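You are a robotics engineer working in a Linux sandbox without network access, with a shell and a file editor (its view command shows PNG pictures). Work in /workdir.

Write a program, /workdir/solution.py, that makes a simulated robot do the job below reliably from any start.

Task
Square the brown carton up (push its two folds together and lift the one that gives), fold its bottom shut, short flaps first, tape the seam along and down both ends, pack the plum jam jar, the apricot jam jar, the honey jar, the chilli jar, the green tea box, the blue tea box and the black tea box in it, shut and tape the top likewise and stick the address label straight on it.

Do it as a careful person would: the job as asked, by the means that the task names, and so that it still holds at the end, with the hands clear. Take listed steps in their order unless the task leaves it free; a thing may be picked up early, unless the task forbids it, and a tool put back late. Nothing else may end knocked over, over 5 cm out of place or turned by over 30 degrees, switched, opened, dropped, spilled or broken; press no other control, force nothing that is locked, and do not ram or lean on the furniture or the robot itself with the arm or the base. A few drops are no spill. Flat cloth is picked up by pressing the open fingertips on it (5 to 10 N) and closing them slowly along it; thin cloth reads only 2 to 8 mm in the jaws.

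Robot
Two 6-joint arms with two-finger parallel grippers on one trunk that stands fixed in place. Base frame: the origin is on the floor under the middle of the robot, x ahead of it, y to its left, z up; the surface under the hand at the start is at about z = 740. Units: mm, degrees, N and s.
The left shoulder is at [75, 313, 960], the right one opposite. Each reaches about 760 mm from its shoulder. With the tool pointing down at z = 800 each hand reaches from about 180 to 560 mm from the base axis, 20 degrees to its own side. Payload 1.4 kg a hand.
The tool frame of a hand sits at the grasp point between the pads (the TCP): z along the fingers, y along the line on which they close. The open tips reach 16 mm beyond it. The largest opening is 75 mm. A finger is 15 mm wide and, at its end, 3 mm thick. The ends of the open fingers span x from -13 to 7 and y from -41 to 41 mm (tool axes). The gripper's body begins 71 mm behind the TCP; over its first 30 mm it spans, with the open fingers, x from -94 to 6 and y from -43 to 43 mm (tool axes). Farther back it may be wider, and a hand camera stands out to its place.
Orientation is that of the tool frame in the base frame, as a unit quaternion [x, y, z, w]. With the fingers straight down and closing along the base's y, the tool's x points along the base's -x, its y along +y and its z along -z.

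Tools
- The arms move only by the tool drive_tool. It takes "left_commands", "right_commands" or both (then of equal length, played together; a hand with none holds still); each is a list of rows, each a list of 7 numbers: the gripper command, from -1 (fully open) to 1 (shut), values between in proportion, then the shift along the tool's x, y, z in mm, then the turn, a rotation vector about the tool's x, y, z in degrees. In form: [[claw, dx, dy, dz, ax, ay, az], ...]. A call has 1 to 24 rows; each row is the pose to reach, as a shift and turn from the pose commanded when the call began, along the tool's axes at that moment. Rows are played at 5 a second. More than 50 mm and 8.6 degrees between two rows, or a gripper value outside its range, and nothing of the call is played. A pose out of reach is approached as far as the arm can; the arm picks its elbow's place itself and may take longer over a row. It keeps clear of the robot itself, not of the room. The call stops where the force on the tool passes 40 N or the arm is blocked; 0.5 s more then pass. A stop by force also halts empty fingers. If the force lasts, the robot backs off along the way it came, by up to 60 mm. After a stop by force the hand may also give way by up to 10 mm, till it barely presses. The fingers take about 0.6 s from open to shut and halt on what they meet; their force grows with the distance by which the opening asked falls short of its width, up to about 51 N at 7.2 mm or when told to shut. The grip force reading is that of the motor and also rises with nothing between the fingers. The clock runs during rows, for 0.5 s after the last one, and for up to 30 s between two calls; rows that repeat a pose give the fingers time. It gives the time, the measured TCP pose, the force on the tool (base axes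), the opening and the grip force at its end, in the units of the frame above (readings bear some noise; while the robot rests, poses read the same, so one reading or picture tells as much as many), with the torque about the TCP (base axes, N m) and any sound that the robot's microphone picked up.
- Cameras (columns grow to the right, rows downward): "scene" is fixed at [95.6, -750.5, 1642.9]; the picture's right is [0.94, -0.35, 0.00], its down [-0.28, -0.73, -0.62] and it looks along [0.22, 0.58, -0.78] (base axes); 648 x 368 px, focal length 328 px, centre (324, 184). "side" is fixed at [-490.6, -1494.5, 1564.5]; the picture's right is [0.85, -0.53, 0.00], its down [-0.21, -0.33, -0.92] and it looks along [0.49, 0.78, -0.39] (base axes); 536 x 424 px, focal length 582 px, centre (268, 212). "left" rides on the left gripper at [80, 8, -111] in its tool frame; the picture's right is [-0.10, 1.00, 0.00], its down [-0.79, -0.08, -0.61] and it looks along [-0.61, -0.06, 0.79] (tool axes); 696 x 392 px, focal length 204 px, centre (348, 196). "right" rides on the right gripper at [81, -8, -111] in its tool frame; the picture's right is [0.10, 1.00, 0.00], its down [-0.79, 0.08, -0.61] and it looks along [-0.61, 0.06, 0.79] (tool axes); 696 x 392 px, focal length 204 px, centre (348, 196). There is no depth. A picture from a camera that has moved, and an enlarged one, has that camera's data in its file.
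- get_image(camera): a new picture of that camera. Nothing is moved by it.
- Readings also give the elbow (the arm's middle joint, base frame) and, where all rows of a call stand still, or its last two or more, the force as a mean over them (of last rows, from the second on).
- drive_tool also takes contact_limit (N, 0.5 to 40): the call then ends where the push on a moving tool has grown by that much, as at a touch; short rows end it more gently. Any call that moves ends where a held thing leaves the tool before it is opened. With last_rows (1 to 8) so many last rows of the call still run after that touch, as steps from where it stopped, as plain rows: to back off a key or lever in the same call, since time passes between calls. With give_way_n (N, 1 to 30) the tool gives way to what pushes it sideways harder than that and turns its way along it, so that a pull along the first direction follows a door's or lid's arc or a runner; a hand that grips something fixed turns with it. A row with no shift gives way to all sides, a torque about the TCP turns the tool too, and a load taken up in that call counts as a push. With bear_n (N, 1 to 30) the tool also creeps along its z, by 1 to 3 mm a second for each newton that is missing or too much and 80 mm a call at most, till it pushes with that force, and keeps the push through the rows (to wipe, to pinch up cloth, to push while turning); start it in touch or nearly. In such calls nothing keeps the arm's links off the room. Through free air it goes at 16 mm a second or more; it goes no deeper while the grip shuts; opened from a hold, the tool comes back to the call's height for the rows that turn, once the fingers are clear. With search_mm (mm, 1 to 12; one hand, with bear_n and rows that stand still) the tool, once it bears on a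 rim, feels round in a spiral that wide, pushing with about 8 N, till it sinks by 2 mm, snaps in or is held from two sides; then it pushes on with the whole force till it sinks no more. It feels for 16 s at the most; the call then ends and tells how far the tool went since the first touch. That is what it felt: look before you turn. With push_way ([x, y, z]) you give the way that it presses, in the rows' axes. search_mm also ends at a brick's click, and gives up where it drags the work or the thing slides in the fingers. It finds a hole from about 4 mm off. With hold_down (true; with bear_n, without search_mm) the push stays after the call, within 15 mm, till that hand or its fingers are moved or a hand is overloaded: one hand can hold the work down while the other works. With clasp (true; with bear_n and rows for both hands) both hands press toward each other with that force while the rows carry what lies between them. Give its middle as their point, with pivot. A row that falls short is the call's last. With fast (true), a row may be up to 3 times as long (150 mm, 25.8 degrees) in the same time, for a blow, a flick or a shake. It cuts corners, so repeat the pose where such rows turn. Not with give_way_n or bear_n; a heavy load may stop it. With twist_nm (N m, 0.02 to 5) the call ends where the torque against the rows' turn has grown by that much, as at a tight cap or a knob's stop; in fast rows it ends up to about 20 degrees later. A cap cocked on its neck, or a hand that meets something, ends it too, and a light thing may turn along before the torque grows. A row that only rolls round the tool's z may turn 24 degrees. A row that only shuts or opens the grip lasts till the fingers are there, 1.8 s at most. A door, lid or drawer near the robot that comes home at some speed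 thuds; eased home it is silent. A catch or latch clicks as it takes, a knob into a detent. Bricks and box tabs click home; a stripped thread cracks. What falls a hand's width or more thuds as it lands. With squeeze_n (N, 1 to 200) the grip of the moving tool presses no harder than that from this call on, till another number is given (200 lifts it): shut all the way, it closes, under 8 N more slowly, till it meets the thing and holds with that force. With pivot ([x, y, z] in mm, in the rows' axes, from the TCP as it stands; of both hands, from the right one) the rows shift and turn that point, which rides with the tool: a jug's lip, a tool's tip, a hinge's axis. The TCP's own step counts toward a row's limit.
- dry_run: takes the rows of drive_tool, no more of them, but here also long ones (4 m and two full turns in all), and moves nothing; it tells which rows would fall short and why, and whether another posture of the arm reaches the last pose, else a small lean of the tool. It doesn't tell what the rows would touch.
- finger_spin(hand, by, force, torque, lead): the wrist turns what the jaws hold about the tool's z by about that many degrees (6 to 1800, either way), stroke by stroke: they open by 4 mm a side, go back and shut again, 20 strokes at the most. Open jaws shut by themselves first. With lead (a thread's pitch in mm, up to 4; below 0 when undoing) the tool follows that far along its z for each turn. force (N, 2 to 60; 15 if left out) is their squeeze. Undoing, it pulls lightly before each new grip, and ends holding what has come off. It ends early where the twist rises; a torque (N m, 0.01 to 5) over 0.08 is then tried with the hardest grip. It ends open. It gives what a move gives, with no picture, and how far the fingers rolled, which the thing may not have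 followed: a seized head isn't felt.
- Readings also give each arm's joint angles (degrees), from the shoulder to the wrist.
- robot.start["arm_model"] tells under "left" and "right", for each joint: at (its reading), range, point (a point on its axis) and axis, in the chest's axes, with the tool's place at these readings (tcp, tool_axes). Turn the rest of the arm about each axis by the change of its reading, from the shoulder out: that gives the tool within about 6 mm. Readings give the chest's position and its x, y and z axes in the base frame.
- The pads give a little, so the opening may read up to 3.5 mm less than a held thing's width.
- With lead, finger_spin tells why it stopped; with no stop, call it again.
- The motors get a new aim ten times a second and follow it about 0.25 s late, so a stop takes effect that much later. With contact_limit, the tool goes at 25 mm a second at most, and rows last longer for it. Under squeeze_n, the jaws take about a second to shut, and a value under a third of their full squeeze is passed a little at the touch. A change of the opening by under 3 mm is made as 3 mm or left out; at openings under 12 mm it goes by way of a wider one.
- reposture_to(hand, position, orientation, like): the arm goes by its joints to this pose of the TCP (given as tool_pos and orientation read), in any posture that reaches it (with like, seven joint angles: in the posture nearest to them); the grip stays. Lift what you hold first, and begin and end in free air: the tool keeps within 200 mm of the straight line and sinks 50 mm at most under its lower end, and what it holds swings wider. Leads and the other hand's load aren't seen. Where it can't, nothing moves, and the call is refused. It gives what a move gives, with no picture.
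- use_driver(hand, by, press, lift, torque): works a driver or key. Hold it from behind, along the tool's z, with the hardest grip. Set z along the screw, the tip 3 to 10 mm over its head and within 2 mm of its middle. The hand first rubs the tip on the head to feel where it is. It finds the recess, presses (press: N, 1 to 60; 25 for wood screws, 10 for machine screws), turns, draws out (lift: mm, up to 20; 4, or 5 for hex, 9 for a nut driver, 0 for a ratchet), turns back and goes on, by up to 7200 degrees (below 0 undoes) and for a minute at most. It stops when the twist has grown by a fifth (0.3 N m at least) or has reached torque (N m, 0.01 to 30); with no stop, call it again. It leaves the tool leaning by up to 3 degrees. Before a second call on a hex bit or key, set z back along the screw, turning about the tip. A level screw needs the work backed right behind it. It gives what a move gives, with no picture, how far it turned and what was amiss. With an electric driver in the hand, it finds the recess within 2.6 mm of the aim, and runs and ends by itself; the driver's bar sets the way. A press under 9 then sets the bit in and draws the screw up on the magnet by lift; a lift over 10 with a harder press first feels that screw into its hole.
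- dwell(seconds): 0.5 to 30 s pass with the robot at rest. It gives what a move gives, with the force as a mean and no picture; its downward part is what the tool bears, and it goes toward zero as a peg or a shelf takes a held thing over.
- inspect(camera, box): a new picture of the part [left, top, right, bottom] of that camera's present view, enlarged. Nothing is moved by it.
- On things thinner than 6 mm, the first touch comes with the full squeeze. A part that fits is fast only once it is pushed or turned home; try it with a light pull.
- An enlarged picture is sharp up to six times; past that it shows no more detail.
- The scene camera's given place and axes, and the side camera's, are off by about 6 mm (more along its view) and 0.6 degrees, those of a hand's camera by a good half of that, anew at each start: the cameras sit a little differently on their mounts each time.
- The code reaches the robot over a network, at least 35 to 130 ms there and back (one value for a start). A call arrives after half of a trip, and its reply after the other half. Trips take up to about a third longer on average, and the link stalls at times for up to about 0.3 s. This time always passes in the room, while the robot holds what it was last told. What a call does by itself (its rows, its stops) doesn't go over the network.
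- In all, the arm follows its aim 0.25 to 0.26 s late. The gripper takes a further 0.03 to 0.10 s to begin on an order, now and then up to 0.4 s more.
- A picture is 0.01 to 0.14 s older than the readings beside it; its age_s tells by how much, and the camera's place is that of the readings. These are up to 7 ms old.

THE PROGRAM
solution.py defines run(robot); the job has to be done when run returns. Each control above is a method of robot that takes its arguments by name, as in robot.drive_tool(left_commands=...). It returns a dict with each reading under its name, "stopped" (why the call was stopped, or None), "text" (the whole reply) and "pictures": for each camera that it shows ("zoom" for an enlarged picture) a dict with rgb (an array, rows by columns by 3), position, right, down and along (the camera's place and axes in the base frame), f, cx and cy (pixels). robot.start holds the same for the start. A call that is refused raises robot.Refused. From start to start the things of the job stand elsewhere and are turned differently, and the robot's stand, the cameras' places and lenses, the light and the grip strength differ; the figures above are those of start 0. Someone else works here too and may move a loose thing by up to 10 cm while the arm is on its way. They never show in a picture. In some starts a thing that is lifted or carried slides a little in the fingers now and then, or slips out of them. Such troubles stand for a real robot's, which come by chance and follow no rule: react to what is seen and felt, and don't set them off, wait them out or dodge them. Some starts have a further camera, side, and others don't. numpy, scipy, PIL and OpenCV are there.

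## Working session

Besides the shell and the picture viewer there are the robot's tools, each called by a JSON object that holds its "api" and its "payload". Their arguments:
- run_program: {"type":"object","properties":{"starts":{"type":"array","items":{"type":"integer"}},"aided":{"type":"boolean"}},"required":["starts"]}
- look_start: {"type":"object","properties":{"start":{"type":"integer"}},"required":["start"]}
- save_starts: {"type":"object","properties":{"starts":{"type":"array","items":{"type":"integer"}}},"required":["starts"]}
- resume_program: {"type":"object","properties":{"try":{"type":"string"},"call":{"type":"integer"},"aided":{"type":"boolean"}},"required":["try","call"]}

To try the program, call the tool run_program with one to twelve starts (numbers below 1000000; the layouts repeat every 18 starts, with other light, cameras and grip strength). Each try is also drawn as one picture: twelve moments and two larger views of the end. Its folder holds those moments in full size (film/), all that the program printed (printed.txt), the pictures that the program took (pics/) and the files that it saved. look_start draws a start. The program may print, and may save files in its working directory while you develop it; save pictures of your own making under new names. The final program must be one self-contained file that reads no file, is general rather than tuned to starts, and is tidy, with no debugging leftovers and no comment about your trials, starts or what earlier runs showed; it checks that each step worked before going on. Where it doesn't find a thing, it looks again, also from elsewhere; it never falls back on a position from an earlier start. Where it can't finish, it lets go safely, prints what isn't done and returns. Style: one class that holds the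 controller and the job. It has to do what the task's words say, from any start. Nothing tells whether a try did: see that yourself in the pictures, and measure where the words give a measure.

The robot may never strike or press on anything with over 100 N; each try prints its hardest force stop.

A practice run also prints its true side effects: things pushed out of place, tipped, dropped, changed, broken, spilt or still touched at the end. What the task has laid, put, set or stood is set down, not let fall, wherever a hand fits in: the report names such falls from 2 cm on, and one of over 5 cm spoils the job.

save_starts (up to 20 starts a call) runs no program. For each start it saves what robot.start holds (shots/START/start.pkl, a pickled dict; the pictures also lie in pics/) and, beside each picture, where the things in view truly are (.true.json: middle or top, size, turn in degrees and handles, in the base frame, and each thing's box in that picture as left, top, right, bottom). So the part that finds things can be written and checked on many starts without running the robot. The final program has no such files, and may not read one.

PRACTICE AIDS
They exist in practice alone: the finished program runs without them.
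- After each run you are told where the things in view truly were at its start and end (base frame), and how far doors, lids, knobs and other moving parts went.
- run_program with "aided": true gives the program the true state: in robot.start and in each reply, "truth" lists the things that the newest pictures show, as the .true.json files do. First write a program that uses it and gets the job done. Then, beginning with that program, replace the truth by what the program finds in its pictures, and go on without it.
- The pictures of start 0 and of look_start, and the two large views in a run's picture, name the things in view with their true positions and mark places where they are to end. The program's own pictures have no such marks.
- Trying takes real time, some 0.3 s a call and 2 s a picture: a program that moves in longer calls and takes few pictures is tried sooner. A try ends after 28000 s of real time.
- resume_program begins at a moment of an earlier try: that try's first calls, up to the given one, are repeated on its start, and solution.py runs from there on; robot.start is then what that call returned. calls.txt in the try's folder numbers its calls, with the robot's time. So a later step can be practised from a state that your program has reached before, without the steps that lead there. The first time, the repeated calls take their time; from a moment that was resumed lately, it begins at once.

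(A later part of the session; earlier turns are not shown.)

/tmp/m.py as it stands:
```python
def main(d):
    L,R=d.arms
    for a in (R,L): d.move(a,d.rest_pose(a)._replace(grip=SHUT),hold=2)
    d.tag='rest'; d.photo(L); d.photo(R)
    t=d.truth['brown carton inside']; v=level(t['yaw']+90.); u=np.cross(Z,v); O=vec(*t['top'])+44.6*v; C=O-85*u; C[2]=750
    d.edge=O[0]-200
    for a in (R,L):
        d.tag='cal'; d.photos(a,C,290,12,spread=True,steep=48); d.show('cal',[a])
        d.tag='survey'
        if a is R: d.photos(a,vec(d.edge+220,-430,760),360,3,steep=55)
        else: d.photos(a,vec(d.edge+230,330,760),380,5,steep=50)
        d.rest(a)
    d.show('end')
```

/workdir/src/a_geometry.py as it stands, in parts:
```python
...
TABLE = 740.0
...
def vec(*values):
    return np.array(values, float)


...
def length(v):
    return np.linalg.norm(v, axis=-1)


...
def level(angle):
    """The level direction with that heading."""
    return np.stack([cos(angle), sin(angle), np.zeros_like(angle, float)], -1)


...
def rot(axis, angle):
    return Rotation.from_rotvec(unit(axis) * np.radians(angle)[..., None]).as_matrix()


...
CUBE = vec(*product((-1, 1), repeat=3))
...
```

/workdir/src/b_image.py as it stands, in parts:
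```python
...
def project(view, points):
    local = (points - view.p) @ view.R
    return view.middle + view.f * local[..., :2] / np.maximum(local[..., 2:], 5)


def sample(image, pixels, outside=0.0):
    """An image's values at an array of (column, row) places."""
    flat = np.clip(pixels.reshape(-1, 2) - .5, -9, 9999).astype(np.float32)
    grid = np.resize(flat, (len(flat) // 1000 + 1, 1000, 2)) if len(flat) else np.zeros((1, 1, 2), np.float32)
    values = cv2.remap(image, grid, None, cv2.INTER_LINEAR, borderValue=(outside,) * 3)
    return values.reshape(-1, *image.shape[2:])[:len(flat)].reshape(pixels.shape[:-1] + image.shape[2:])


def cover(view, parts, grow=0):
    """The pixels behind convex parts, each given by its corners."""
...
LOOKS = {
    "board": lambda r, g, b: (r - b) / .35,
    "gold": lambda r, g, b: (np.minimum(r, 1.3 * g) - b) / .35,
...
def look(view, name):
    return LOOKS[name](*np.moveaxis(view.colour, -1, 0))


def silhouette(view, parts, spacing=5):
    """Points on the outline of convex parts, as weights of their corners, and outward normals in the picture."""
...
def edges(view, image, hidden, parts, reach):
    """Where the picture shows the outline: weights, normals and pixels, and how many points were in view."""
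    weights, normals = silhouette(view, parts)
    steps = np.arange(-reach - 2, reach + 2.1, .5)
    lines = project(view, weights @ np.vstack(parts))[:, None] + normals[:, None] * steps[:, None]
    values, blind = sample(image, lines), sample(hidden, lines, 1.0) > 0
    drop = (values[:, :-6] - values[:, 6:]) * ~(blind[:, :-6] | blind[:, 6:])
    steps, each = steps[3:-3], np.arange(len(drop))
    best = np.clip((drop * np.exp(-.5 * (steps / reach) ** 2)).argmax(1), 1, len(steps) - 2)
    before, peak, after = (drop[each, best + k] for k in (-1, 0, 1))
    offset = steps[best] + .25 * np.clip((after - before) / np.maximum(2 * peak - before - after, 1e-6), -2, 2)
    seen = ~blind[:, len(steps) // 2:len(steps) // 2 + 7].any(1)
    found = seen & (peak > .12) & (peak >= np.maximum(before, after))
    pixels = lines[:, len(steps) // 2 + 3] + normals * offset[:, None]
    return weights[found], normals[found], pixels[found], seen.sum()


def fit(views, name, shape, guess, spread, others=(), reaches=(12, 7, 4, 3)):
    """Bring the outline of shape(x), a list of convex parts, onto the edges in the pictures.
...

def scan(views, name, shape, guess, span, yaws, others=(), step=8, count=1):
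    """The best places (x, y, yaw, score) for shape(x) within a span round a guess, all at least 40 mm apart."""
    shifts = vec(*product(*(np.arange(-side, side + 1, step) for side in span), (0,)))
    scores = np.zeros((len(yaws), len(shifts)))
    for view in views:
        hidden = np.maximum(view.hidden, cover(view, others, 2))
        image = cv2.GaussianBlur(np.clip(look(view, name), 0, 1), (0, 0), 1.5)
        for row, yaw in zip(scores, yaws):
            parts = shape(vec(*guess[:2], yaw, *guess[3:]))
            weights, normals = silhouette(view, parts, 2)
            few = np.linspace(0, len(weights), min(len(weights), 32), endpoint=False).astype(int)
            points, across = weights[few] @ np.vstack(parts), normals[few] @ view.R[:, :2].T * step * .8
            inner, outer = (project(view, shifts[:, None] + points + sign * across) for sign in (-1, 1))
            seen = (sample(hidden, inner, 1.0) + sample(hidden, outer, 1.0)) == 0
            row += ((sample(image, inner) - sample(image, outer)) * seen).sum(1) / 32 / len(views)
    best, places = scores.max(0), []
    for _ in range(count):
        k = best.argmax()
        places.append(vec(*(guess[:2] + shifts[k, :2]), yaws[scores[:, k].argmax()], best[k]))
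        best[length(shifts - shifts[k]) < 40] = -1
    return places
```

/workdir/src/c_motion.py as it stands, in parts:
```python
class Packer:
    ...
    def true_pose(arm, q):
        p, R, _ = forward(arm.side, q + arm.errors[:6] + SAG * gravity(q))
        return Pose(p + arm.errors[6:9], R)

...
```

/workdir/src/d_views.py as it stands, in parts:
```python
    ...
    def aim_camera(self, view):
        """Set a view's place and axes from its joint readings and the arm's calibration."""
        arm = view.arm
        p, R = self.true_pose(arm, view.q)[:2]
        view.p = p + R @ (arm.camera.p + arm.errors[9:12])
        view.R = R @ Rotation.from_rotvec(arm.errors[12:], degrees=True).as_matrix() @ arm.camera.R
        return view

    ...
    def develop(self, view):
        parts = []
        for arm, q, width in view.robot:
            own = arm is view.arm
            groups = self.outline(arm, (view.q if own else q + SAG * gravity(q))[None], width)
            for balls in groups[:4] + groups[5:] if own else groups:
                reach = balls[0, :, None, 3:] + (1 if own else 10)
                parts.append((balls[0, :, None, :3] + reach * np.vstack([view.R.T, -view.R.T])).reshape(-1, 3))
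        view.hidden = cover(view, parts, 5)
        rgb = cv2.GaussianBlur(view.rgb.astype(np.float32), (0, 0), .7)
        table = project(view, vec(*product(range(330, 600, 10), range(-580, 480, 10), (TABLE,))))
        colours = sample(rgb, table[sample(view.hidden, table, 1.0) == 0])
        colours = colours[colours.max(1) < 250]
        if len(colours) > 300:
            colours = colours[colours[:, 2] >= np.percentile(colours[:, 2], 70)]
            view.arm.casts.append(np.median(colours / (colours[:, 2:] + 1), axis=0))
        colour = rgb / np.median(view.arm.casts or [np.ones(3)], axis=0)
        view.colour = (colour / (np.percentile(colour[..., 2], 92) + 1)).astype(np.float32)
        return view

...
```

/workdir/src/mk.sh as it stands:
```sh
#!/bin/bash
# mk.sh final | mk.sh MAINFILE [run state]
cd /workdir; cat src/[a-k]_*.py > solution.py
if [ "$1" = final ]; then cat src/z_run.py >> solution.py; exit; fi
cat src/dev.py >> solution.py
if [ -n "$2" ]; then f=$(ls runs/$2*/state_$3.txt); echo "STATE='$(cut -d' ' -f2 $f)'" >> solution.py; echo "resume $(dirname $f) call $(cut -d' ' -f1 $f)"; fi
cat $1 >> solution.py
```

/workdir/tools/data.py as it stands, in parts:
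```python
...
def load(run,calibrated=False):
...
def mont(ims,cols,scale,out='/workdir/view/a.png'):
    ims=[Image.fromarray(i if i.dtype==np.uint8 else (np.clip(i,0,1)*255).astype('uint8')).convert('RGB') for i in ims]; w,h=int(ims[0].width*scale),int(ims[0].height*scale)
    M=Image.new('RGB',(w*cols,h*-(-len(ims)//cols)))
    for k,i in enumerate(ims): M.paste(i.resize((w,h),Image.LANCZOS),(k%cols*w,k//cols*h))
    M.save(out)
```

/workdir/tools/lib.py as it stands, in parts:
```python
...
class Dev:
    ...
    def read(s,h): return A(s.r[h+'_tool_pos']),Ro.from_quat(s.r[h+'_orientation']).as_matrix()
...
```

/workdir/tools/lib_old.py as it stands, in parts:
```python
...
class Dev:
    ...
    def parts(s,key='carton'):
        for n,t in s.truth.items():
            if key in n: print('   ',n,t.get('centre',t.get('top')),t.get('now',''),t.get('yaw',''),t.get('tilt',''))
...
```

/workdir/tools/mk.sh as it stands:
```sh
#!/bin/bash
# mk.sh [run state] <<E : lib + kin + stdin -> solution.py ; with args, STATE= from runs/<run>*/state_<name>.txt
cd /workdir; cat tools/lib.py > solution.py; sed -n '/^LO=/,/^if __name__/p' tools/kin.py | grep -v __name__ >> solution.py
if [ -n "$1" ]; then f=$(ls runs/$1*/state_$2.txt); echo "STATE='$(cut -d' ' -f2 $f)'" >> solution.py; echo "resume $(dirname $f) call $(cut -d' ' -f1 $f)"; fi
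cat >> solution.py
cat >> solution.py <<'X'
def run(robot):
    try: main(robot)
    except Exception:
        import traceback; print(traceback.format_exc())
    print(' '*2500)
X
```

View /workdir/view/a.png

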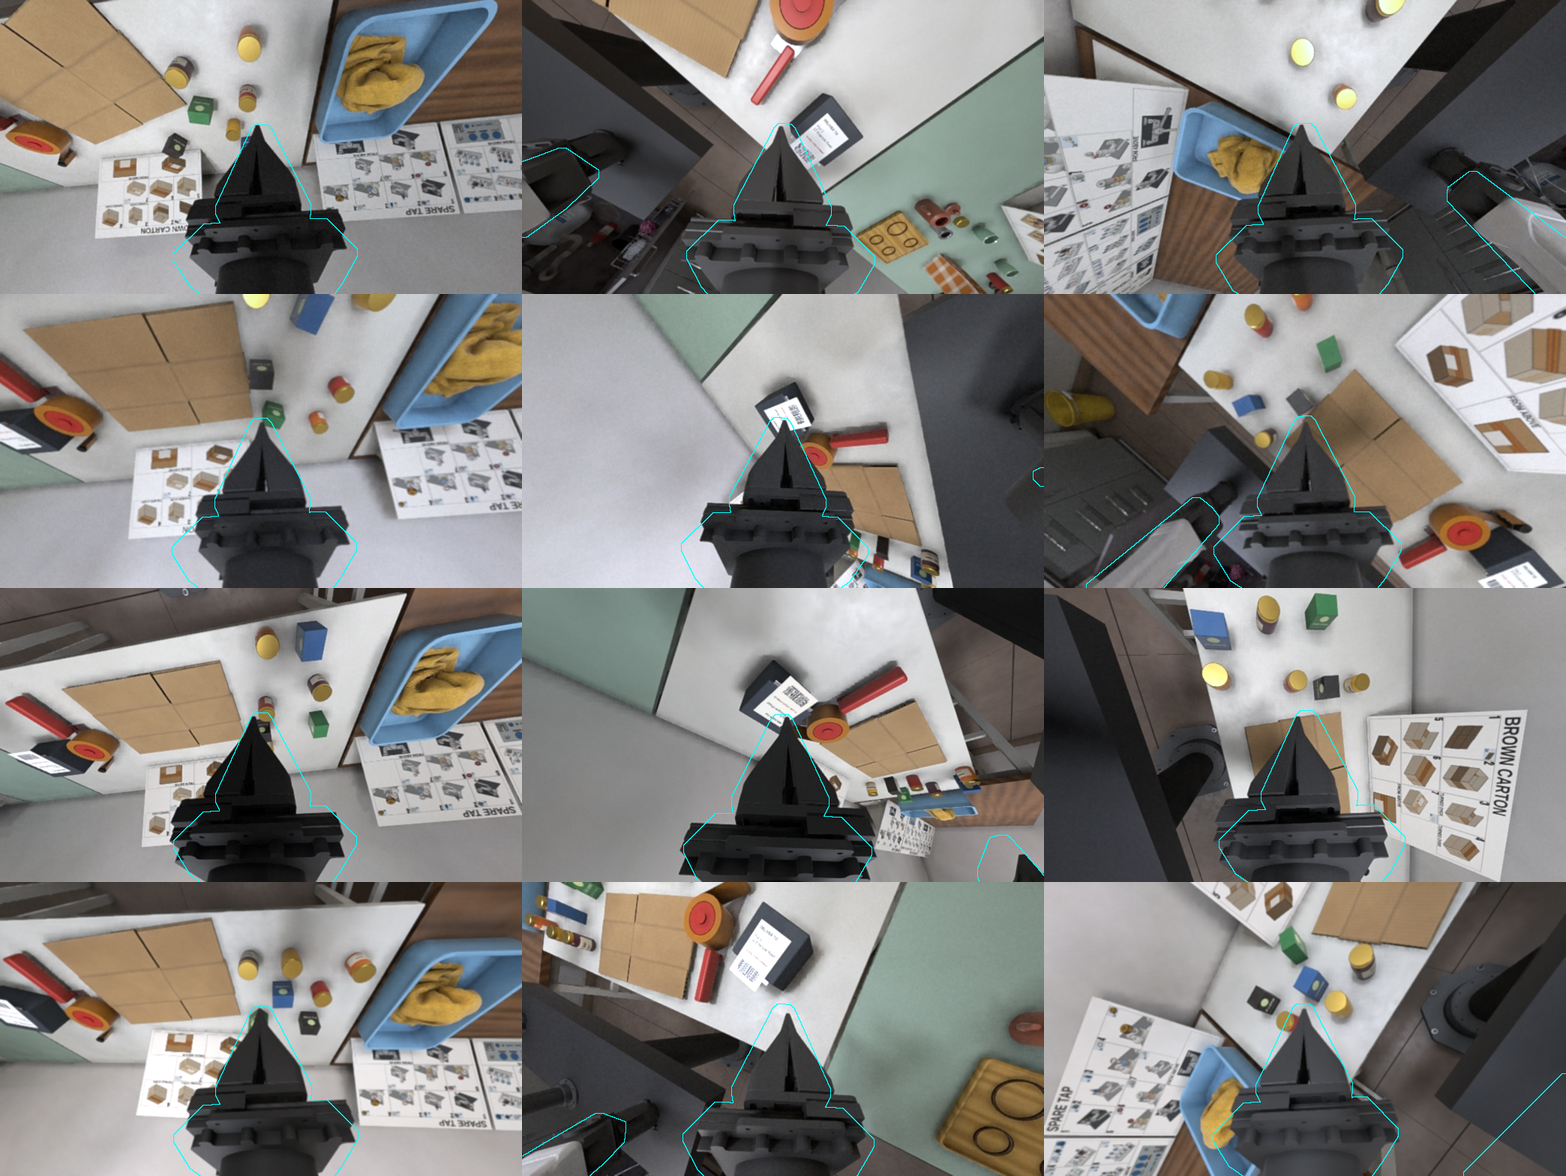

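```bash
cd /workdir; python3 - <<'E'
s=open('/workdir/src/d_views.py').read()
s=s.replace("""                reach = balls[0, :, None, 3:] + (1 if own else 10)
                parts.append((balls[0, :, None, :3] + reach * np.vstack([view.R.T, -view.R.T])).reshape(-1, 3))
        view.hidden = cover(view, parts, 5)""","""                reach = balls[0, :, None, 3:] * .9 + (0 if own else 10)
                parts.append((balls[0, :, None, :3] + reach * CUBE @ view.R.T).reshape(-1, 3))
        view.hidden = cover(view, parts, 6)""")
open('/workdir/src/d_views.py','w').write(s)
E
cat > src/b_shapes.py <<'E'
# ---------------------------------------------------------------- the things, as convex parts

def place(parts, x, y, yaw):
    """Parts given in a thing's own frame, set on the table."""
    R = rot(Z, yaw)
    return [part @ R.T + (x, y, TABLE) for part in parts]


def cuboid(xs, ys, zs):
    return vec(*product(xs, ys, zs))


def flat_carton(x):
    """The upper faces of the flat carton; its own x runs along the folds, away from the robot."""
    def face(reach, *stations):
        return vec(*[(side * reach, y, z) for side in (-1, 1) for y, z in stations])

    return place([face(136.5, (-201.5, 13.5), (31.5, 13.5)), face(132.6, (38.5, 13.4), (201.5, 6.7)),
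                  face(50.5, (-205, 13.5), (35, 13.5)), face(47, (35, 13.5), (205, 6.6)),
                  face(130, (20, 13.5), (50, 13))], *x)


E
src/mk.sh /tmp/m.py; cat > /tmp/t.py <<'E'
import sys,time; sys.path.insert(0,'/workdir/tools')
from data import *
np.set_printoptions(precision=2)
SP=vec(.5,.7,.7,3,1.5,3,10,10,10,3,3,3,.4,.4,.4)
def draw(v,parts,im=None,c=(0,1,1)):
    im=np.clip(v.colour*.85,0,1).copy() if im is None else im
    w,n=silhouette(v,parts,3)
    for p in project(v,w@np.vstack(parts)):
        if 0<=p[0]<im.shape[1] and 0<=p[1]<im.shape[0]: im[int(p[1]),int(p[0])]=c
    return im
ims=[]
if __name__=='__main__':
  for i in range(18,24):
    d,V=load(f'063_start{i}'); t0=time.time()
    t=d.truth['brown carton inside']; v=level(t['yaw']+90.); u=np.cross(Z,v); O=vec(*t['top'])+44.6*v; C=O-85*u
    g=scan(V[:2],'board',flat_carton,vec(430,-20,0),(160,200),np.arange(-45,46,5.),step=14,count=2)
    print(i,'true',C[:2],t['yaw']+90,'scan',g,round(time.time()-t0,1))
    W=[v for v in V if v.tag in('cal','rest')]
    def shape(x):
        d.left.errors,d.right.errors=x[3:18],x[18:]
        for v in W: d.aim_camera(v)
        return flat_carton(x[:3])
    r=fit(W,'board',shape,np.r_[g[0][:3],np.zeros(30)],np.r_[30,30,10,SP,SP],reaches=(30,25,18,12,8,5,3,3)); shape(r.x)
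    print('  ',r.x[:3],round(r.support,2),round(time.time()-t0,1),'\n  L',r.x[3:18],'\n  R',r.x[18:],'\n  ',(100*r.matched/np.maximum(r.seen,1)).astype(int))
    pickle.dump(r.x,open(f'/workdir/view/cal{i}.pkl','wb'))
    for k in(3,9,20):
        im=draw(W[k],flat_carton(r.x[:3])); p,R=d.true_pose(W[k].arm,W[k].q)[:2]
        c=project(W[k],p+R@vec(7,0,16)).astype(int); im[c[1]-1:c[1]+2,c[0]-1:c[0]+2]=(1,0,0); ims.append(im)
  mont(ims,3,.75)
E
python3 /tmp/t.py
```

```text
18 true [ 363.3  -123.41] 16.0 scan [array([ 340.  , -122.  ,   15.  ,    0.26]), array([ 368.  , -220.  ,   15.  ,    0.19])] 0.1
   [ 370.37 -127.41   15.34] 0.65 1.9 
  L [-0.06 -0.24 -0.25 -2.82  0.6  -1.85 -4.64 -2.77  3.85 -1.39  0.95  0.76 -0.31 -0.15 -0.01] 
  R [-0.15 -0.66  0.8  -2.92  2.51  1.32  1.24  3.43  6.64 -1.74  2.59  4.32 -0.05 -0.27 -0.07] 
   [ 0 59 71 85 62 54 60 69 50 75 54 67 63 52 69 49 70 73 74 65 71 76 70 71 78 41]
19 true [362.6  85. ] 0.0 scan [array([368.  ,  74.  ,   0.  ,   0.28]), array([354.  , -38.  ,  -5.  ,   0.17])] 0.1
   [366.44  87.2    0.98] 0.65 1.9 
  L [-0.01 -0.69  1.19 -0.68  1.8   0.34  6.92 -2.58  5.84  2.66 -0.43 -2.36  0.17  0.23  0.02] 
  R [ 0.15  0.06 -0.08 -3.82 -0.62 -1.82 -6.88  1.25  6.08  0.22 -1.09 -4.55 -0.24  0.16  0.01] 
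   [57 48 69 80 57 80 50 82 74 51 67 79 69 74 72 57 41 54 77 40 65 66 53 59 63 81]
20 true [462.6  35. ] 0.0 scan [array([480.  ,  46.  ,   0.  ,   0.26]), array([438.  ,  46.  ,   0.  ,   0.26])] 0.1
   [462.62  38.86   0.19] 0.68 1.9 
  L [-0.05 -0.77  0.41  1.77  1.62 -2.65  8.64 -3.8  -1.27 -1.    4.17  5.12 -0.03 -0.43 -0.12] 
  R [ 0.16  0.67 -0.17 -2.68  0.78  1.11 -6.82  4.62  8.99 -4.15 -2.14  9.39  0.12 -0.07  0.11] 
   [60 64 65 81 59 83 79 53 76 53 68 73 81 68 88 53 71 74 51 62 70 69 77 50 61 62]
21 true [463.1  -19.37] 21.0 scan [array([452.  , -24.  ,  25.  ,   0.48]), array([466. , -66. ,  25. ,   0.3])] 0.1
   [462.42 -17.35  22.2 ] 0.57 1.9 
  L [ 0.22 -0.54  0.17 -2.52  2.04 -0.39 -8.97 -1.84  5.47 -3.03  0.21  2.69  0.12  0.34 -0.01] 
  R [-0.01 -0.73  0.24  1.27 -1.08 -2.42  7.9   1.06  1.89  0.2  -1.32 -1.55 -0.03 -0.21  0.01] 
   [50 19 74 52 38 75 54 80 80 69 61 63 47 46 41  0 35 68 53 69 43 63 65 65 60 50]
22 true [385.27 -20.82] 23.0 scan [array([382.  , -10.  ,  25.  ,   0.31]), array([340.  , -24.  ,  20.  ,   0.16])] 0.1
   [384.42 -22.35  23.13] 0.58 2.0 
  L [ -0.22  -0.54   0.58  -4.49   0.68   0.25 -14.98  -2.86   8.56  -2.48  -1.11   7.96   0.11  -0.     0.03] 
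  R [-0.59  0.4   1.19  1.29  0.52  0.08 14.77  4.28  9.63  0.28 -0.47  1.88  0.03 -0.48  0.02] 
   [34 59 84 49 48 71 69 49 60 68 54 34 54 77 31 53 56 57 54 64 65 66 64 61 54 60]
23 true [429.84  19.21] 5.0 scan [array([396.  , -94.  ,  -5.  ,   0.22]), array([396.  ,  60.  ,   0.  ,   0.21])] 0.1
   [436.99 -99.26   5.78] 0.27 1.9 
  L [-0.58 -0.61  0.58  0.39 -1.92  3.93  2.17 29.21 -4.83 -3.13  2.1   2.35  0.17 -0.11 -0.16] 
  R [ -0.5    0.8    0.04  -3.35  -2.59   1.34  -6.68 -28.62   9.92   0.6   -3.72   4.07   0.11  -0.67   0.17] 
   [23 36 16 42 41 36 43 17 32 15 31 12 33 21 22 26 30 36 12 25 14 21 13 34 31 37]
```

View /workdir/view/a.png

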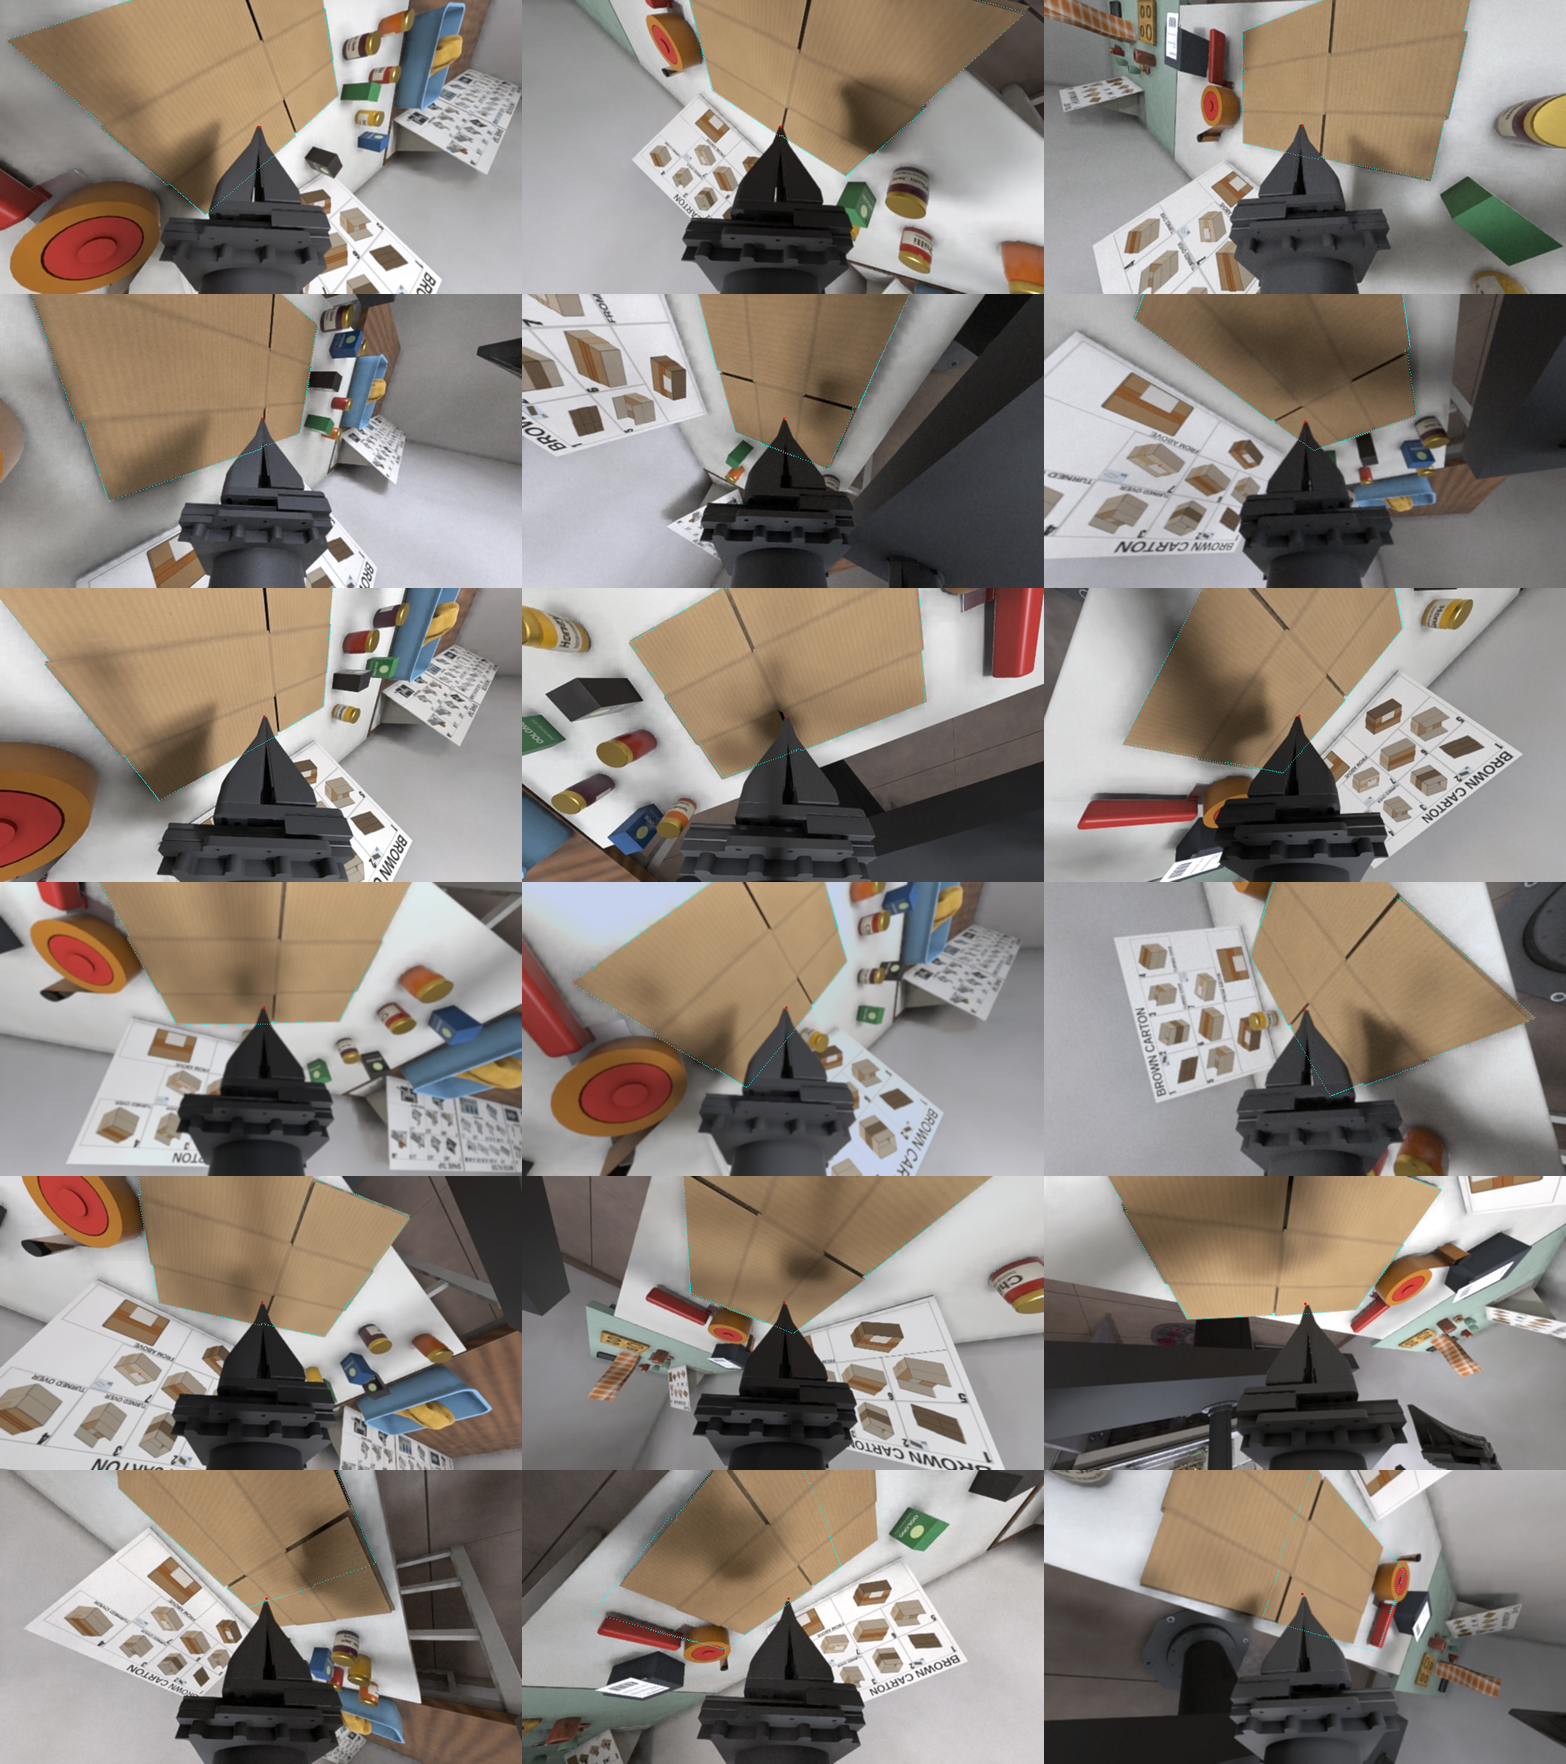

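```bash
cd /workdir; cat > /tmp/t2.py <<'E'
import sys; sys.path.insert(0,'/tmp')
from t import *
ims=[]
for i in(18,20,22):
    d,V=load(f'063_start{i}'); x=pickle.load(open(f'/workdir/view/cal{i}.pkl','rb')); d.left.errors,d.right.errors=x[3:18],x[18:]
    W=[d.develop(d.aim_camera(v)) for v in V if v.tag=='cal']; P=flat_carton(x[:3]); al=[]; rows=[]
    for v in W:
        w,n,px,seen=edges(v,look(v,'board'),v.hidden,P,5); pt=w@np.vstack(P); m=((project(v,pt)-px)*n).sum(1)
        loc=(pt-(*x[:2],740))@rot(Z,x[2]); out=np.where((abs(loc[:,1])>200)[:,None],np.sign(loc[:,1:2])*Y,np.sign(loc[:,:1])*X)@rot(Z,x[2]).T
        facing=((v.p-pt)*out).sum(1)>0; dist=(pt-v.p)@v.R[:,2]
        rows.append(np.c_[loc[:,:2],facing,m,m*dist/v.f]); al.append((len(m)/seen,np.median(m),np.median(abs(m))))
    print(i,np.array(al).T); r=np.vstack(rows)
    for nm,sel in(('left',r[:,1]>200),('right',r[:,1]<-200),('long',(abs(r[:,0])>130)&(r[:,1]<30)&(r[:,1]>-195)),('short',(abs(r[:,0])>128)&(r[:,1]>45)&(r[:,1]<195))):
        print('  ',nm,[(int((sel&(r[:,2]==f)).sum()),np.percentile(r[sel&(r[:,2]==f),4],(15,50,85))) for f in(0,1)])
    for k in(2,14):
        im=draw(W[k],P); c=np.clip(project(W[k],P[1][1]),(90,60),(606,332)).astype(int); ims.append(im[c[1]-60:c[1]+60,c[0]-90:c[0]+90])
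mont(ims,3,2.8)
E
python3 /tmp/t2.py
```

```text
18 [[ 0.89  0.91  0.87  0.81  0.8   0.84  0.68  0.87  0.64  0.86  0.79  0.78  0.79  0.73  0.9   0.91  0.89  0.88  0.88  0.88  0.91  0.86  0.87  0.59]
 [-0.14 -0.05  0.23 -0.12  0.14 -0.21 -0.06  0.29  0.23 -0.2  -0.3   0.4   0.06  0.05  0.06 -0.38  0.23 -0.13  0.1  -0.04  0.03  0.15  0.02  0.  ]
 [ 0.2   0.2   0.33  0.6   0.24  0.5   1.05  0.54  0.42  0.49  0.32  0.55  0.41  0.44  0.29  0.39  0.52  0.41  0.34  0.18  0.31  0.42  0.18  1.19]]Traceback (most recent call last):
  File "/tmp/t2.py", line 14, in <module>
    print('  ',nm,[(int((sel&(r[:,2]==f)).sum()),np.percentile(r[sel&(r[:,2]==f),4],(15,50,85))) for f in(0,1)])
                                                 ~~~~~~~~~~~~~^^^^^^^^^^^^^^^^^^^^^^^^^^^^^^^^^
    return _quantile_unchecked(
        a, q, axis, out, overwrite_input, method, keepdims, weights)
    return _ureduce(a,
                    func=_quantile_ureduce_func,
    ...<5 lines>...
                    overwrite_input=overwrite_input,
                    method=method)
    r = func(a, **kwargs)
    result = _quantile(arr,
                       quantiles=q,
    ...<2 lines>...
                       out=out,
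                       weights=wgt)
    slices_having_nans = np.isnan(arr[-1, ...])
                                  ~~~^^^^^^^^^
IndexError: index -1 is out of bounds for axis 0 with size 0
```

View /workdir/view/a.png

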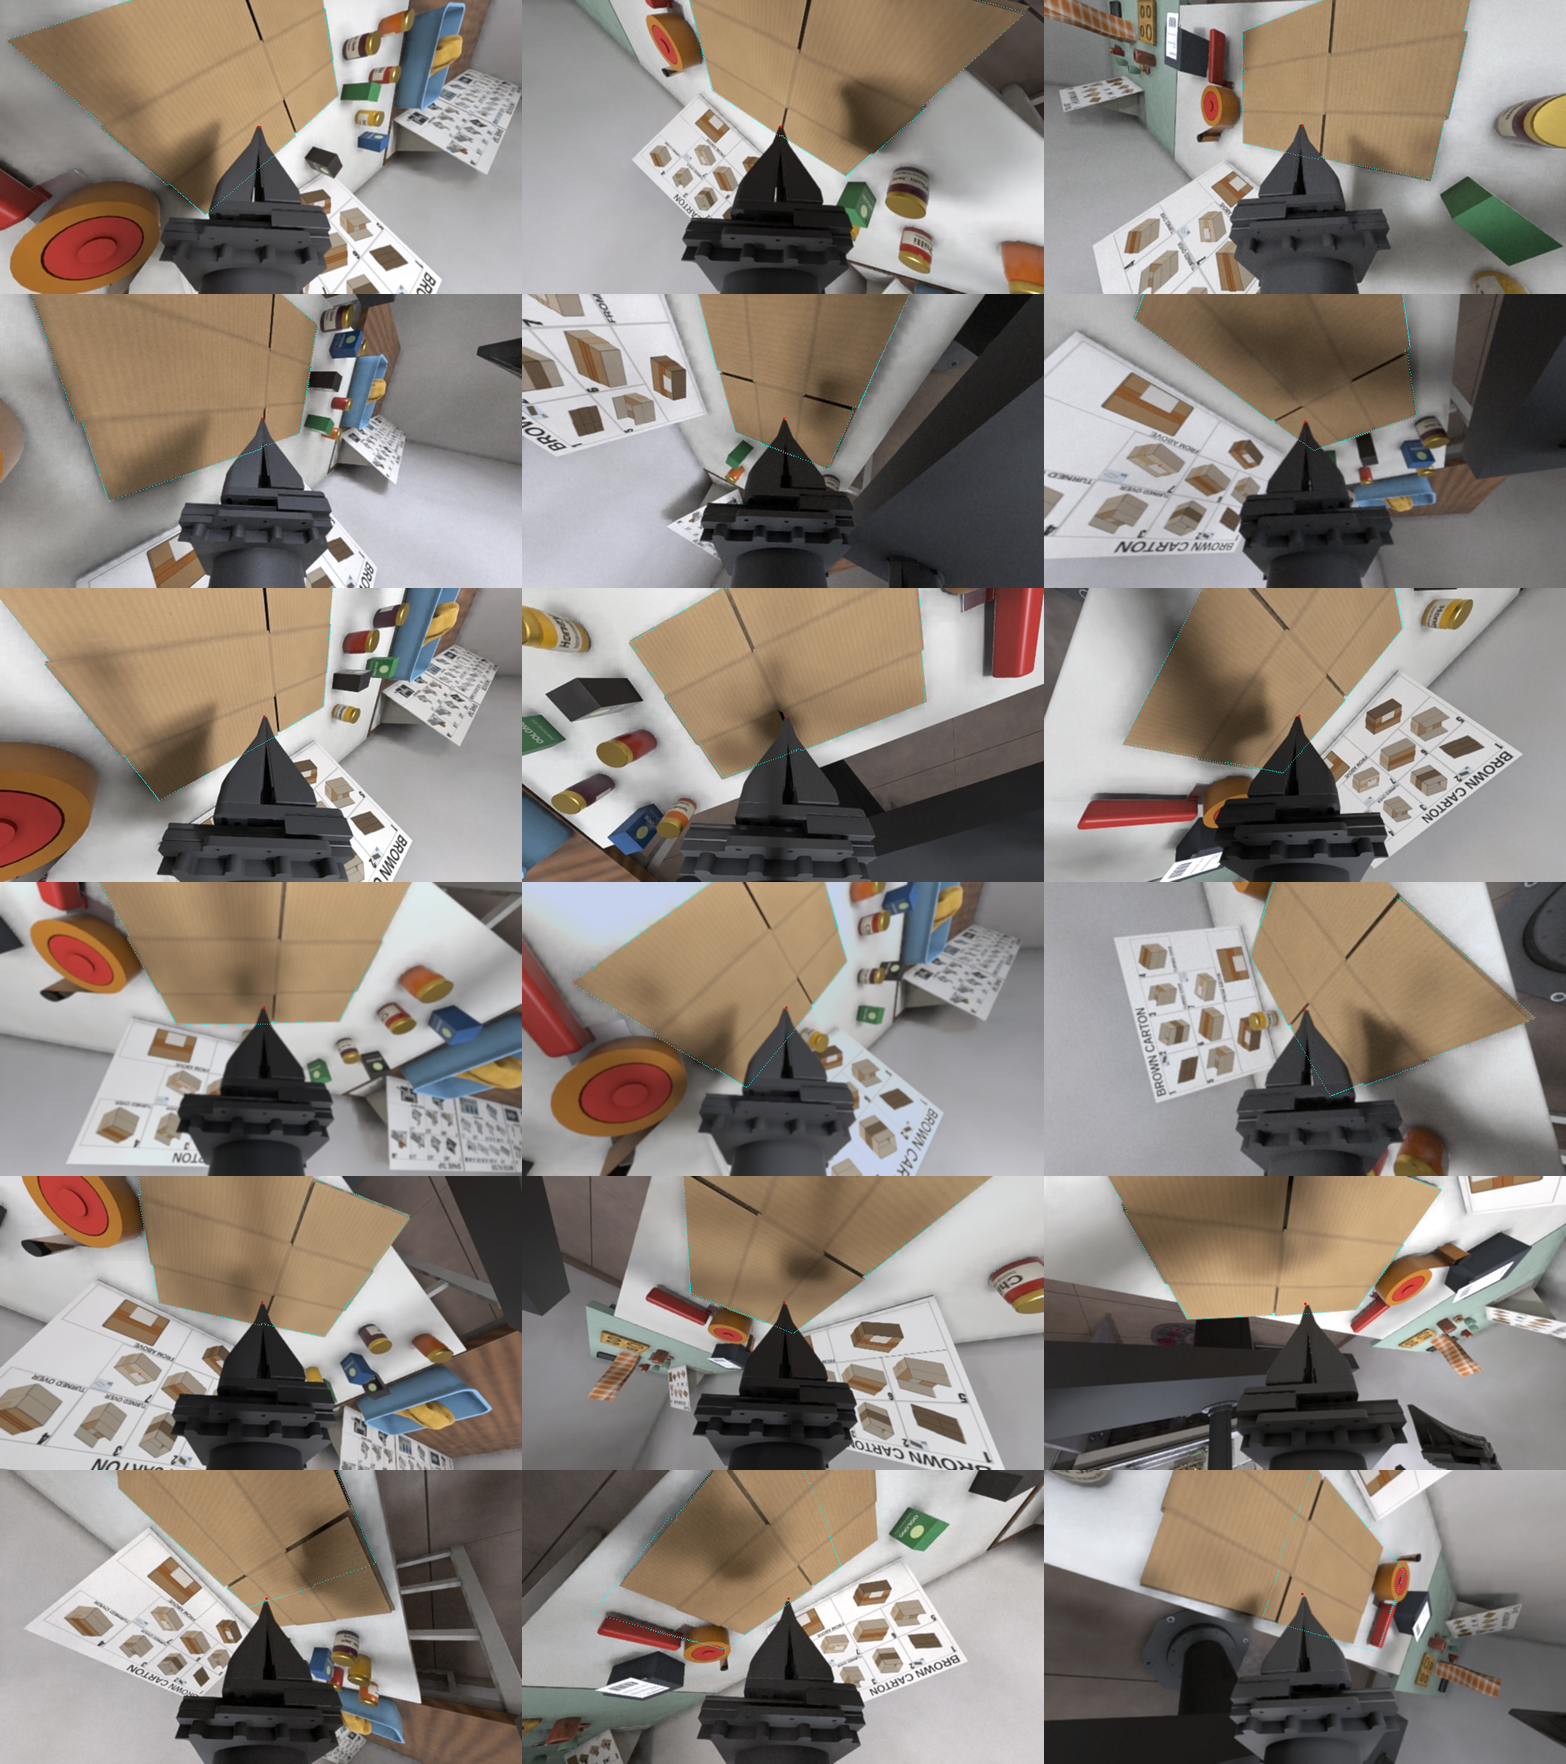

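```bash
cd /workdir; python3 - <<'E'
s=open('/workdir/src/b_image.py').read()
s=s.replace("""    steps, each = steps[3:-3], np.arange(len(drop))
    best = np.clip((drop * np.exp(-.5 * (steps / reach) ** 2)).argmax(1), 1, len(steps) - 2)
    before, peak, after = (drop[each, best + k] for k in (-1, 0, 1))
    offset = steps[best] + .25 * np.clip((after - before) / np.maximum(2 * peak - before - after, 1e-6), -2, 2)
    seen = ~blind[:, len(steps) // 2:len(steps) // 2 + 7].any(1)
    found = seen & (peak > .12) & (peak >= np.maximum(before, after))
    pixels = lines[:, len(steps) // 2 + 3] + normals * offset[:, None]
""","""    before, peak, after = drop[:, :-2], drop[:, 1:-1], drop[:, 2:]
    offsets = steps[4:-4] + .25 * (after - before) / np.maximum(2 * peak - before - after, 1e-6)
    merit = peak * (peak >= np.maximum(before, after)) * np.exp(-.5 * (steps[4:-4] / reach) ** 2)
    best, centre = (np.arange(len(merit)), merit.argmax(1)), len(steps) // 2
    seen = ~blind[:, centre - 3:centre + 4].any(1)
    found = seen & (merit[best] > .09)
    pixels = lines[:, centre] + normals * offsets[best][:, None]
""")
s=s.replace("others=(), step=8, count=1","others=(), step=8, count=1").replace("* step * .8","* step * 1.2")
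open('/workdir/src/b_image.py','w').write(s)
E
src/mk.sh /tmp/m.py; sed -i 's/step=14/step=20/; s/10,10,10,3,3,3,/10,10,10,3,3,6,/' /tmp/t.py; python3 /tmp/t.py | grep -v '^  [LR]'; sed -i 's/np.percentile(r\[sel&(r\[:,2\]==f),4\],/np.percentile(np.r_[0,r[sel\&(r[:,2]==f),4]],/; s/print(i,np.array(al).T); //' /tmp/t2.py; python3 /tmp/t2.py
```

```text
18 true [ 363.3  -123.41] 16.0 scan [array([ 350.  , -100.  ,   15.  ,    0.29]), array([ 390.  , -220.  ,   25.  ,    0.21])] 0.1
   [ 371.09 -126.14   15.38] 0.92 2.0 
   [  0  90  99  99  96  91  79  98  92  98  71  95  97  81  96  88  97  98 100  96  99 100  97  99  98  73]
19 true [362.6  85. ] 0.0 scan [array([350.  ,  80.  ,   5.  ,   0.27]), array([350.  , -40.  ,  -5.  ,   0.26])] 0.1
   [365.37  87.72   0.98] 0.95 1.9 
   [ 92  80  99 100  79  99  94  98  98  98  98 100  97  90  98  99  74  98  99  76  97  99  87  99  99 100]
20 true [462.6  35. ] 0.0 scan [array([490.  ,  20.  ,   5.  ,   0.38]), array([450.  ,  20.  ,  -5.  ,   0.38])] 0.1
   [463.29  37.5    0.24] 0.93 1.8 
   [ 87  92  92  99  90  97  97  87 100  79 100  98  98  93 100  91  96  97  69  89  92  94  99  84  91  98]
21 true [463.1  -19.37] 21.0 scan [array([470.  , -40.  ,  25.  ,   0.55]), array([450.  ,   0.  ,  25.  ,   0.46])] 0.1
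   [462.9  -18.37  22.14] 0.86 2.0 
   [ 78  40  95  86  65  98  88  99 100  96  96  95  99  69  70   0  72  98  80  98  75  86  81  93  93  89]
22 true [385.27 -20.82] 23.0 scan [array([370.  , -20.  ,  35.  ,   0.38]), array([410.  , -20.  ,  20.  ,   0.28])] 0.1
   [383.3  -22.74  23.15] 0.88 1.9 
   [ 76  97  97  80  71  99 100  94  95  91  95  78  82  99  46  94  83  91  75  92  96  93  87  92  86  81]
23 true [429.84  19.21] 5.0 scan [array([ 390.  , -100.  ,    5.  ,    0.33]), array([390.  ,  20.  ,   5.  ,   0.29])] 0.1
   [435.25 -89.51   5.84] 0.39 1.8 
   [35 46 32 56 62 42 59 22 46 23 49 39 54 36 26 24 42 52 16 34 24 43 20 46 55 53]
   left [(864, array([-1.34, -0.08,  0.65])), (0, array([0., 0., 0.]))]
   right [(846, array([-1.87, -0.07,  0.76])), (0, array([0., 0., 0.]))]
   long [(914, array([-0.34,  0.39,  1.98])), (2, array([0.09, 0.31, 0.33]))]
   short [(646, array([-1.57, -0.05,  0.75])), (32, array([-3.27,  0.96,  3.64]))]
   left [(612, array([-2.51, -0.71,  0.8 ])), (0, array([0., 0., 0.]))]
   right [(693, array([-1.32, -0.2 ,  0.83])), (0, array([0., 0., 0.]))]
   long [(1019, array([-0.43,  0.35,  1.05])), (216, array([-0.31,  0.13,  0.3 ]))]
   short [(604, array([-1.98, -0.19,  0.83])), (86, array([-1.75,  0.47,  0.73]))]
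   left [(711, array([-2.26, -0.33,  0.8 ])), (0, array([0., 0., 0.]))]
   right [(688, array([-1.73, -0.1 ,  1.65])), (0, array([0., 0., 0.]))]
   long [(914, array([-0.42,  0.51,  1.61])), (67, array([0.03, 0.39, 3.88]))]
   short [(645, array([-1.77, -0.39,  0.61])), (127, array([-0.76, -0.08,  1.37]))]
```

```bash
cd /workdir; python3 - <<'E'
s=open('/workdir/src/b_image.py').read()
s=s.replace('''"board": lambda r, g, b: (r - b) / .35,''','''"board": lambda r, g, b: (np.minimum(r - b, 2.5 * (g - b)) - 2 * np.maximum(r - 2.9 * b, 0)) / .35,''')
open('/workdir/src/b_image.py','w').write(s)
s=open('/tmp/t.py').read()
s=s.replace("g=scan(V[:2],","print(scan(V[:2],'board',flat_carton,vec(430,-20,0),(160,200),np.arange(-45,46,5.),step=20,count=2)); g=scan([v for v in V if v.tag in('cal','rest')],").replace("step=20,count=2)\n","step=20,count=2)\n")
open('/tmp/t.py','w').write(s)
E
src/mk.sh /tmp/m.py; python3 /tmp/t.py | grep -v '^  [LR]' | cut -c1-200; cat > /tmp/t2.py <<'E'
import sys; sys.path.insert(0,'/tmp')
from t import *
def cal(i):
    d,V=load(f'063_start{i}'); x=pickle.load(open(f'/workdir/view/cal{i}.pkl','rb')); d.left.errors,d.right.errors=x[3:18],x[18:]
    return d,[d.develop(d.aim_camera(v)) for v in V],x
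if __name__=='__main__':
  C={}; ims=[]
  for i in range(18,24):
    d,V,x=cal(i); T=d.truth
    pts={}
    for k,t in T.items():
        c=vec(*t.get('centre',(0,0,0)))
        if k.endswith('jar'): pts.setdefault('lid',[]).append(c+Z*31)
        if k.endswith('box'): pts[k]=[c+Z*34,c]
    G=vec(*T['red tape gun']['handles'][0]); RG=rot(Z,T['red tape gun']['yaw'])
    pts['handle']=[G+Z*12]; pts['roll']=[G+RG@vec(126+45,28,25)]; pts['core']=[G+RG@vec(126+25,28,25)]; pts['board']=[vec(*x[:2],752)+(50,-50,0)]
    for k,P in pts.items():
        for v in V:
            for p in P:
                px=project(v,p[None])
                if sample(v.hidden,px,1.0)[0]==0: C.setdefault(k,[]).append(sample(v.colour,px)[0])
    for k,t in T.items():
        if k.endswith(('jar','box','label','gun')) and len(ims)<60 and i in(18,21,22,23):
            c=vec(*t['centre']); W=[v for v in V if v.tag=='survey' and sample(v.hidden,project(v,c[None]),1.0)[0]==0]
            v=min(W,key=lambda v:length(v.p-c)); p=project(v,c); s=v.f/((c-v.p)@v.R[:,2])*(60 if k.endswith(('jar','box')) else 170)
            M=vec((96/s,0,96-96/s*p[0]),(0,96/s,96-96/s*p[1])); ims.append(cv2.warpAffine(v.colour*.85,M,(192,192),flags=cv2.INTER_CUBIC))
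  for k,c in C.items(): c=np.array(c); print(k,len(c),'med',np.median(c,0),'r/g',np.percentile(c[:,0]/c[:,1],(15,50,85)),'b/g',np.percentile(c[:,2]/c[:,1],(15,50,85)),'g',np.percentile(c[:,1],(15,50,85)))
  mont(ims,9,.9)
E
python3 /tmp/t2.py
```

```text
[array([ 350.  , -100.  ,   15.  ,    0.29]), array([ 370.  , -180.  ,   15.  ,    0.21])]
18 true [ 363.3  -123.41] 16.0 scan [array([ 350.  , -120.  ,   15.  ,    0.32]), array([330.  , -80.  ,  15.  ,   0.21])] 1.3
   [ 370.92 -127.29   15.37] 0.92 3.3 
   [  0  90  98  99  94  94  79  98  92  95  71  94  98  81  96  89  98  98 100  97  98 100  96  99  98  76]
[array([350.  ,  80.  ,   5.  ,   0.27]), array([390.  ,  60.  ,   5.  ,   0.23])]
19 true [362.6  85. ] 0.0 scan [array([350.  ,  80.  ,   0.  ,   0.31]), array([350.  ,  40.  ,   0.  ,   0.23])] 1.3
   [365.36  87.71   0.97] 0.95 3.3 
   [ 92  80  99 100  79  99  94  98  97  98  99 100  97  90  98  99  74  98  98  76  97  99  83  99  99 100]
[array([450.  ,  20.  ,  -5.  ,   0.41]), array([490.  ,  20.  ,   5.  ,   0.41])]
20 true [462.6  35. ] 0.0 scan [array([450.  ,  20.  ,   0.  ,   0.35]), array([450.  ,  60.  ,   5.  ,   0.23])] 1.3
   [461.14  37.48   0.23] 0.93 3.5 
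   [ 87  91  91  99  89  97  97  87 100  78 100  97  98  92 100  91  95  96  69  89  92  94  99  85  92  97]
[array([470.  , -40.  ,  25.  ,   0.59]), array([450.  ,   0.  ,  25.  ,   0.47])]
21 true [463.1  -19.37] 21.0 scan [array([450.  , -20.  ,  20.  ,   0.33]), array([470.  , -60.  ,  20.  ,   0.23])] 1.2
   [461.85 -17.33  22.15] 0.86 3.2 
   [ 77  42  95  88  65  98  86  99 100  92  95  95  99  70  75   0  72  98  79  99  75  88  81  97  94  88]
[array([370.  , -20.  ,  35.  ,   0.38]), array([410. , -20. ,  20. ,   0.3])]
22 true [385.27 -20.82] 23.0 scan [array([370.  ,   0.  ,  20.  ,   0.33]), array([370.  ,  40.  ,  25.  ,   0.21])] 1.2
   [383.34 -21.62  23.15] 0.88 3.3 
   [ 65  97  98  81  70  99 100  94  96  95  97  76  80  99  51  94  83  88  78  94  90  94  89  96  89  84]
[array([390.  ,  20.  ,   5.  ,   0.32]), array([350.  ,  20.  ,  20.  ,   0.28])]
23 true [429.84  19.21] 5.0 scan [array([430.  ,  20.  ,  10.  ,   0.29]), array([430.  , -20.  ,  10.  ,   0.23])] 1.5
   [432.8   19.9    5.58] 0.9 3.8 
   [ 75  12  97  98 100  90  93 100  97  99  97  93  98  76  96  95  99  92  95  91  92  99  54  82 100  83]Traceback (most recent call last):
  File "/tmp/t2.py", line 25, in <module>
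    v=min(W,key=lambda v:length(v.p-c)); p=project(v,c); s=v.f/((c-v.p)@v.R[:,2])*(60 if k.endswith(('jar','box')) else 170)
ValueError: min() iterable argument is empty
```

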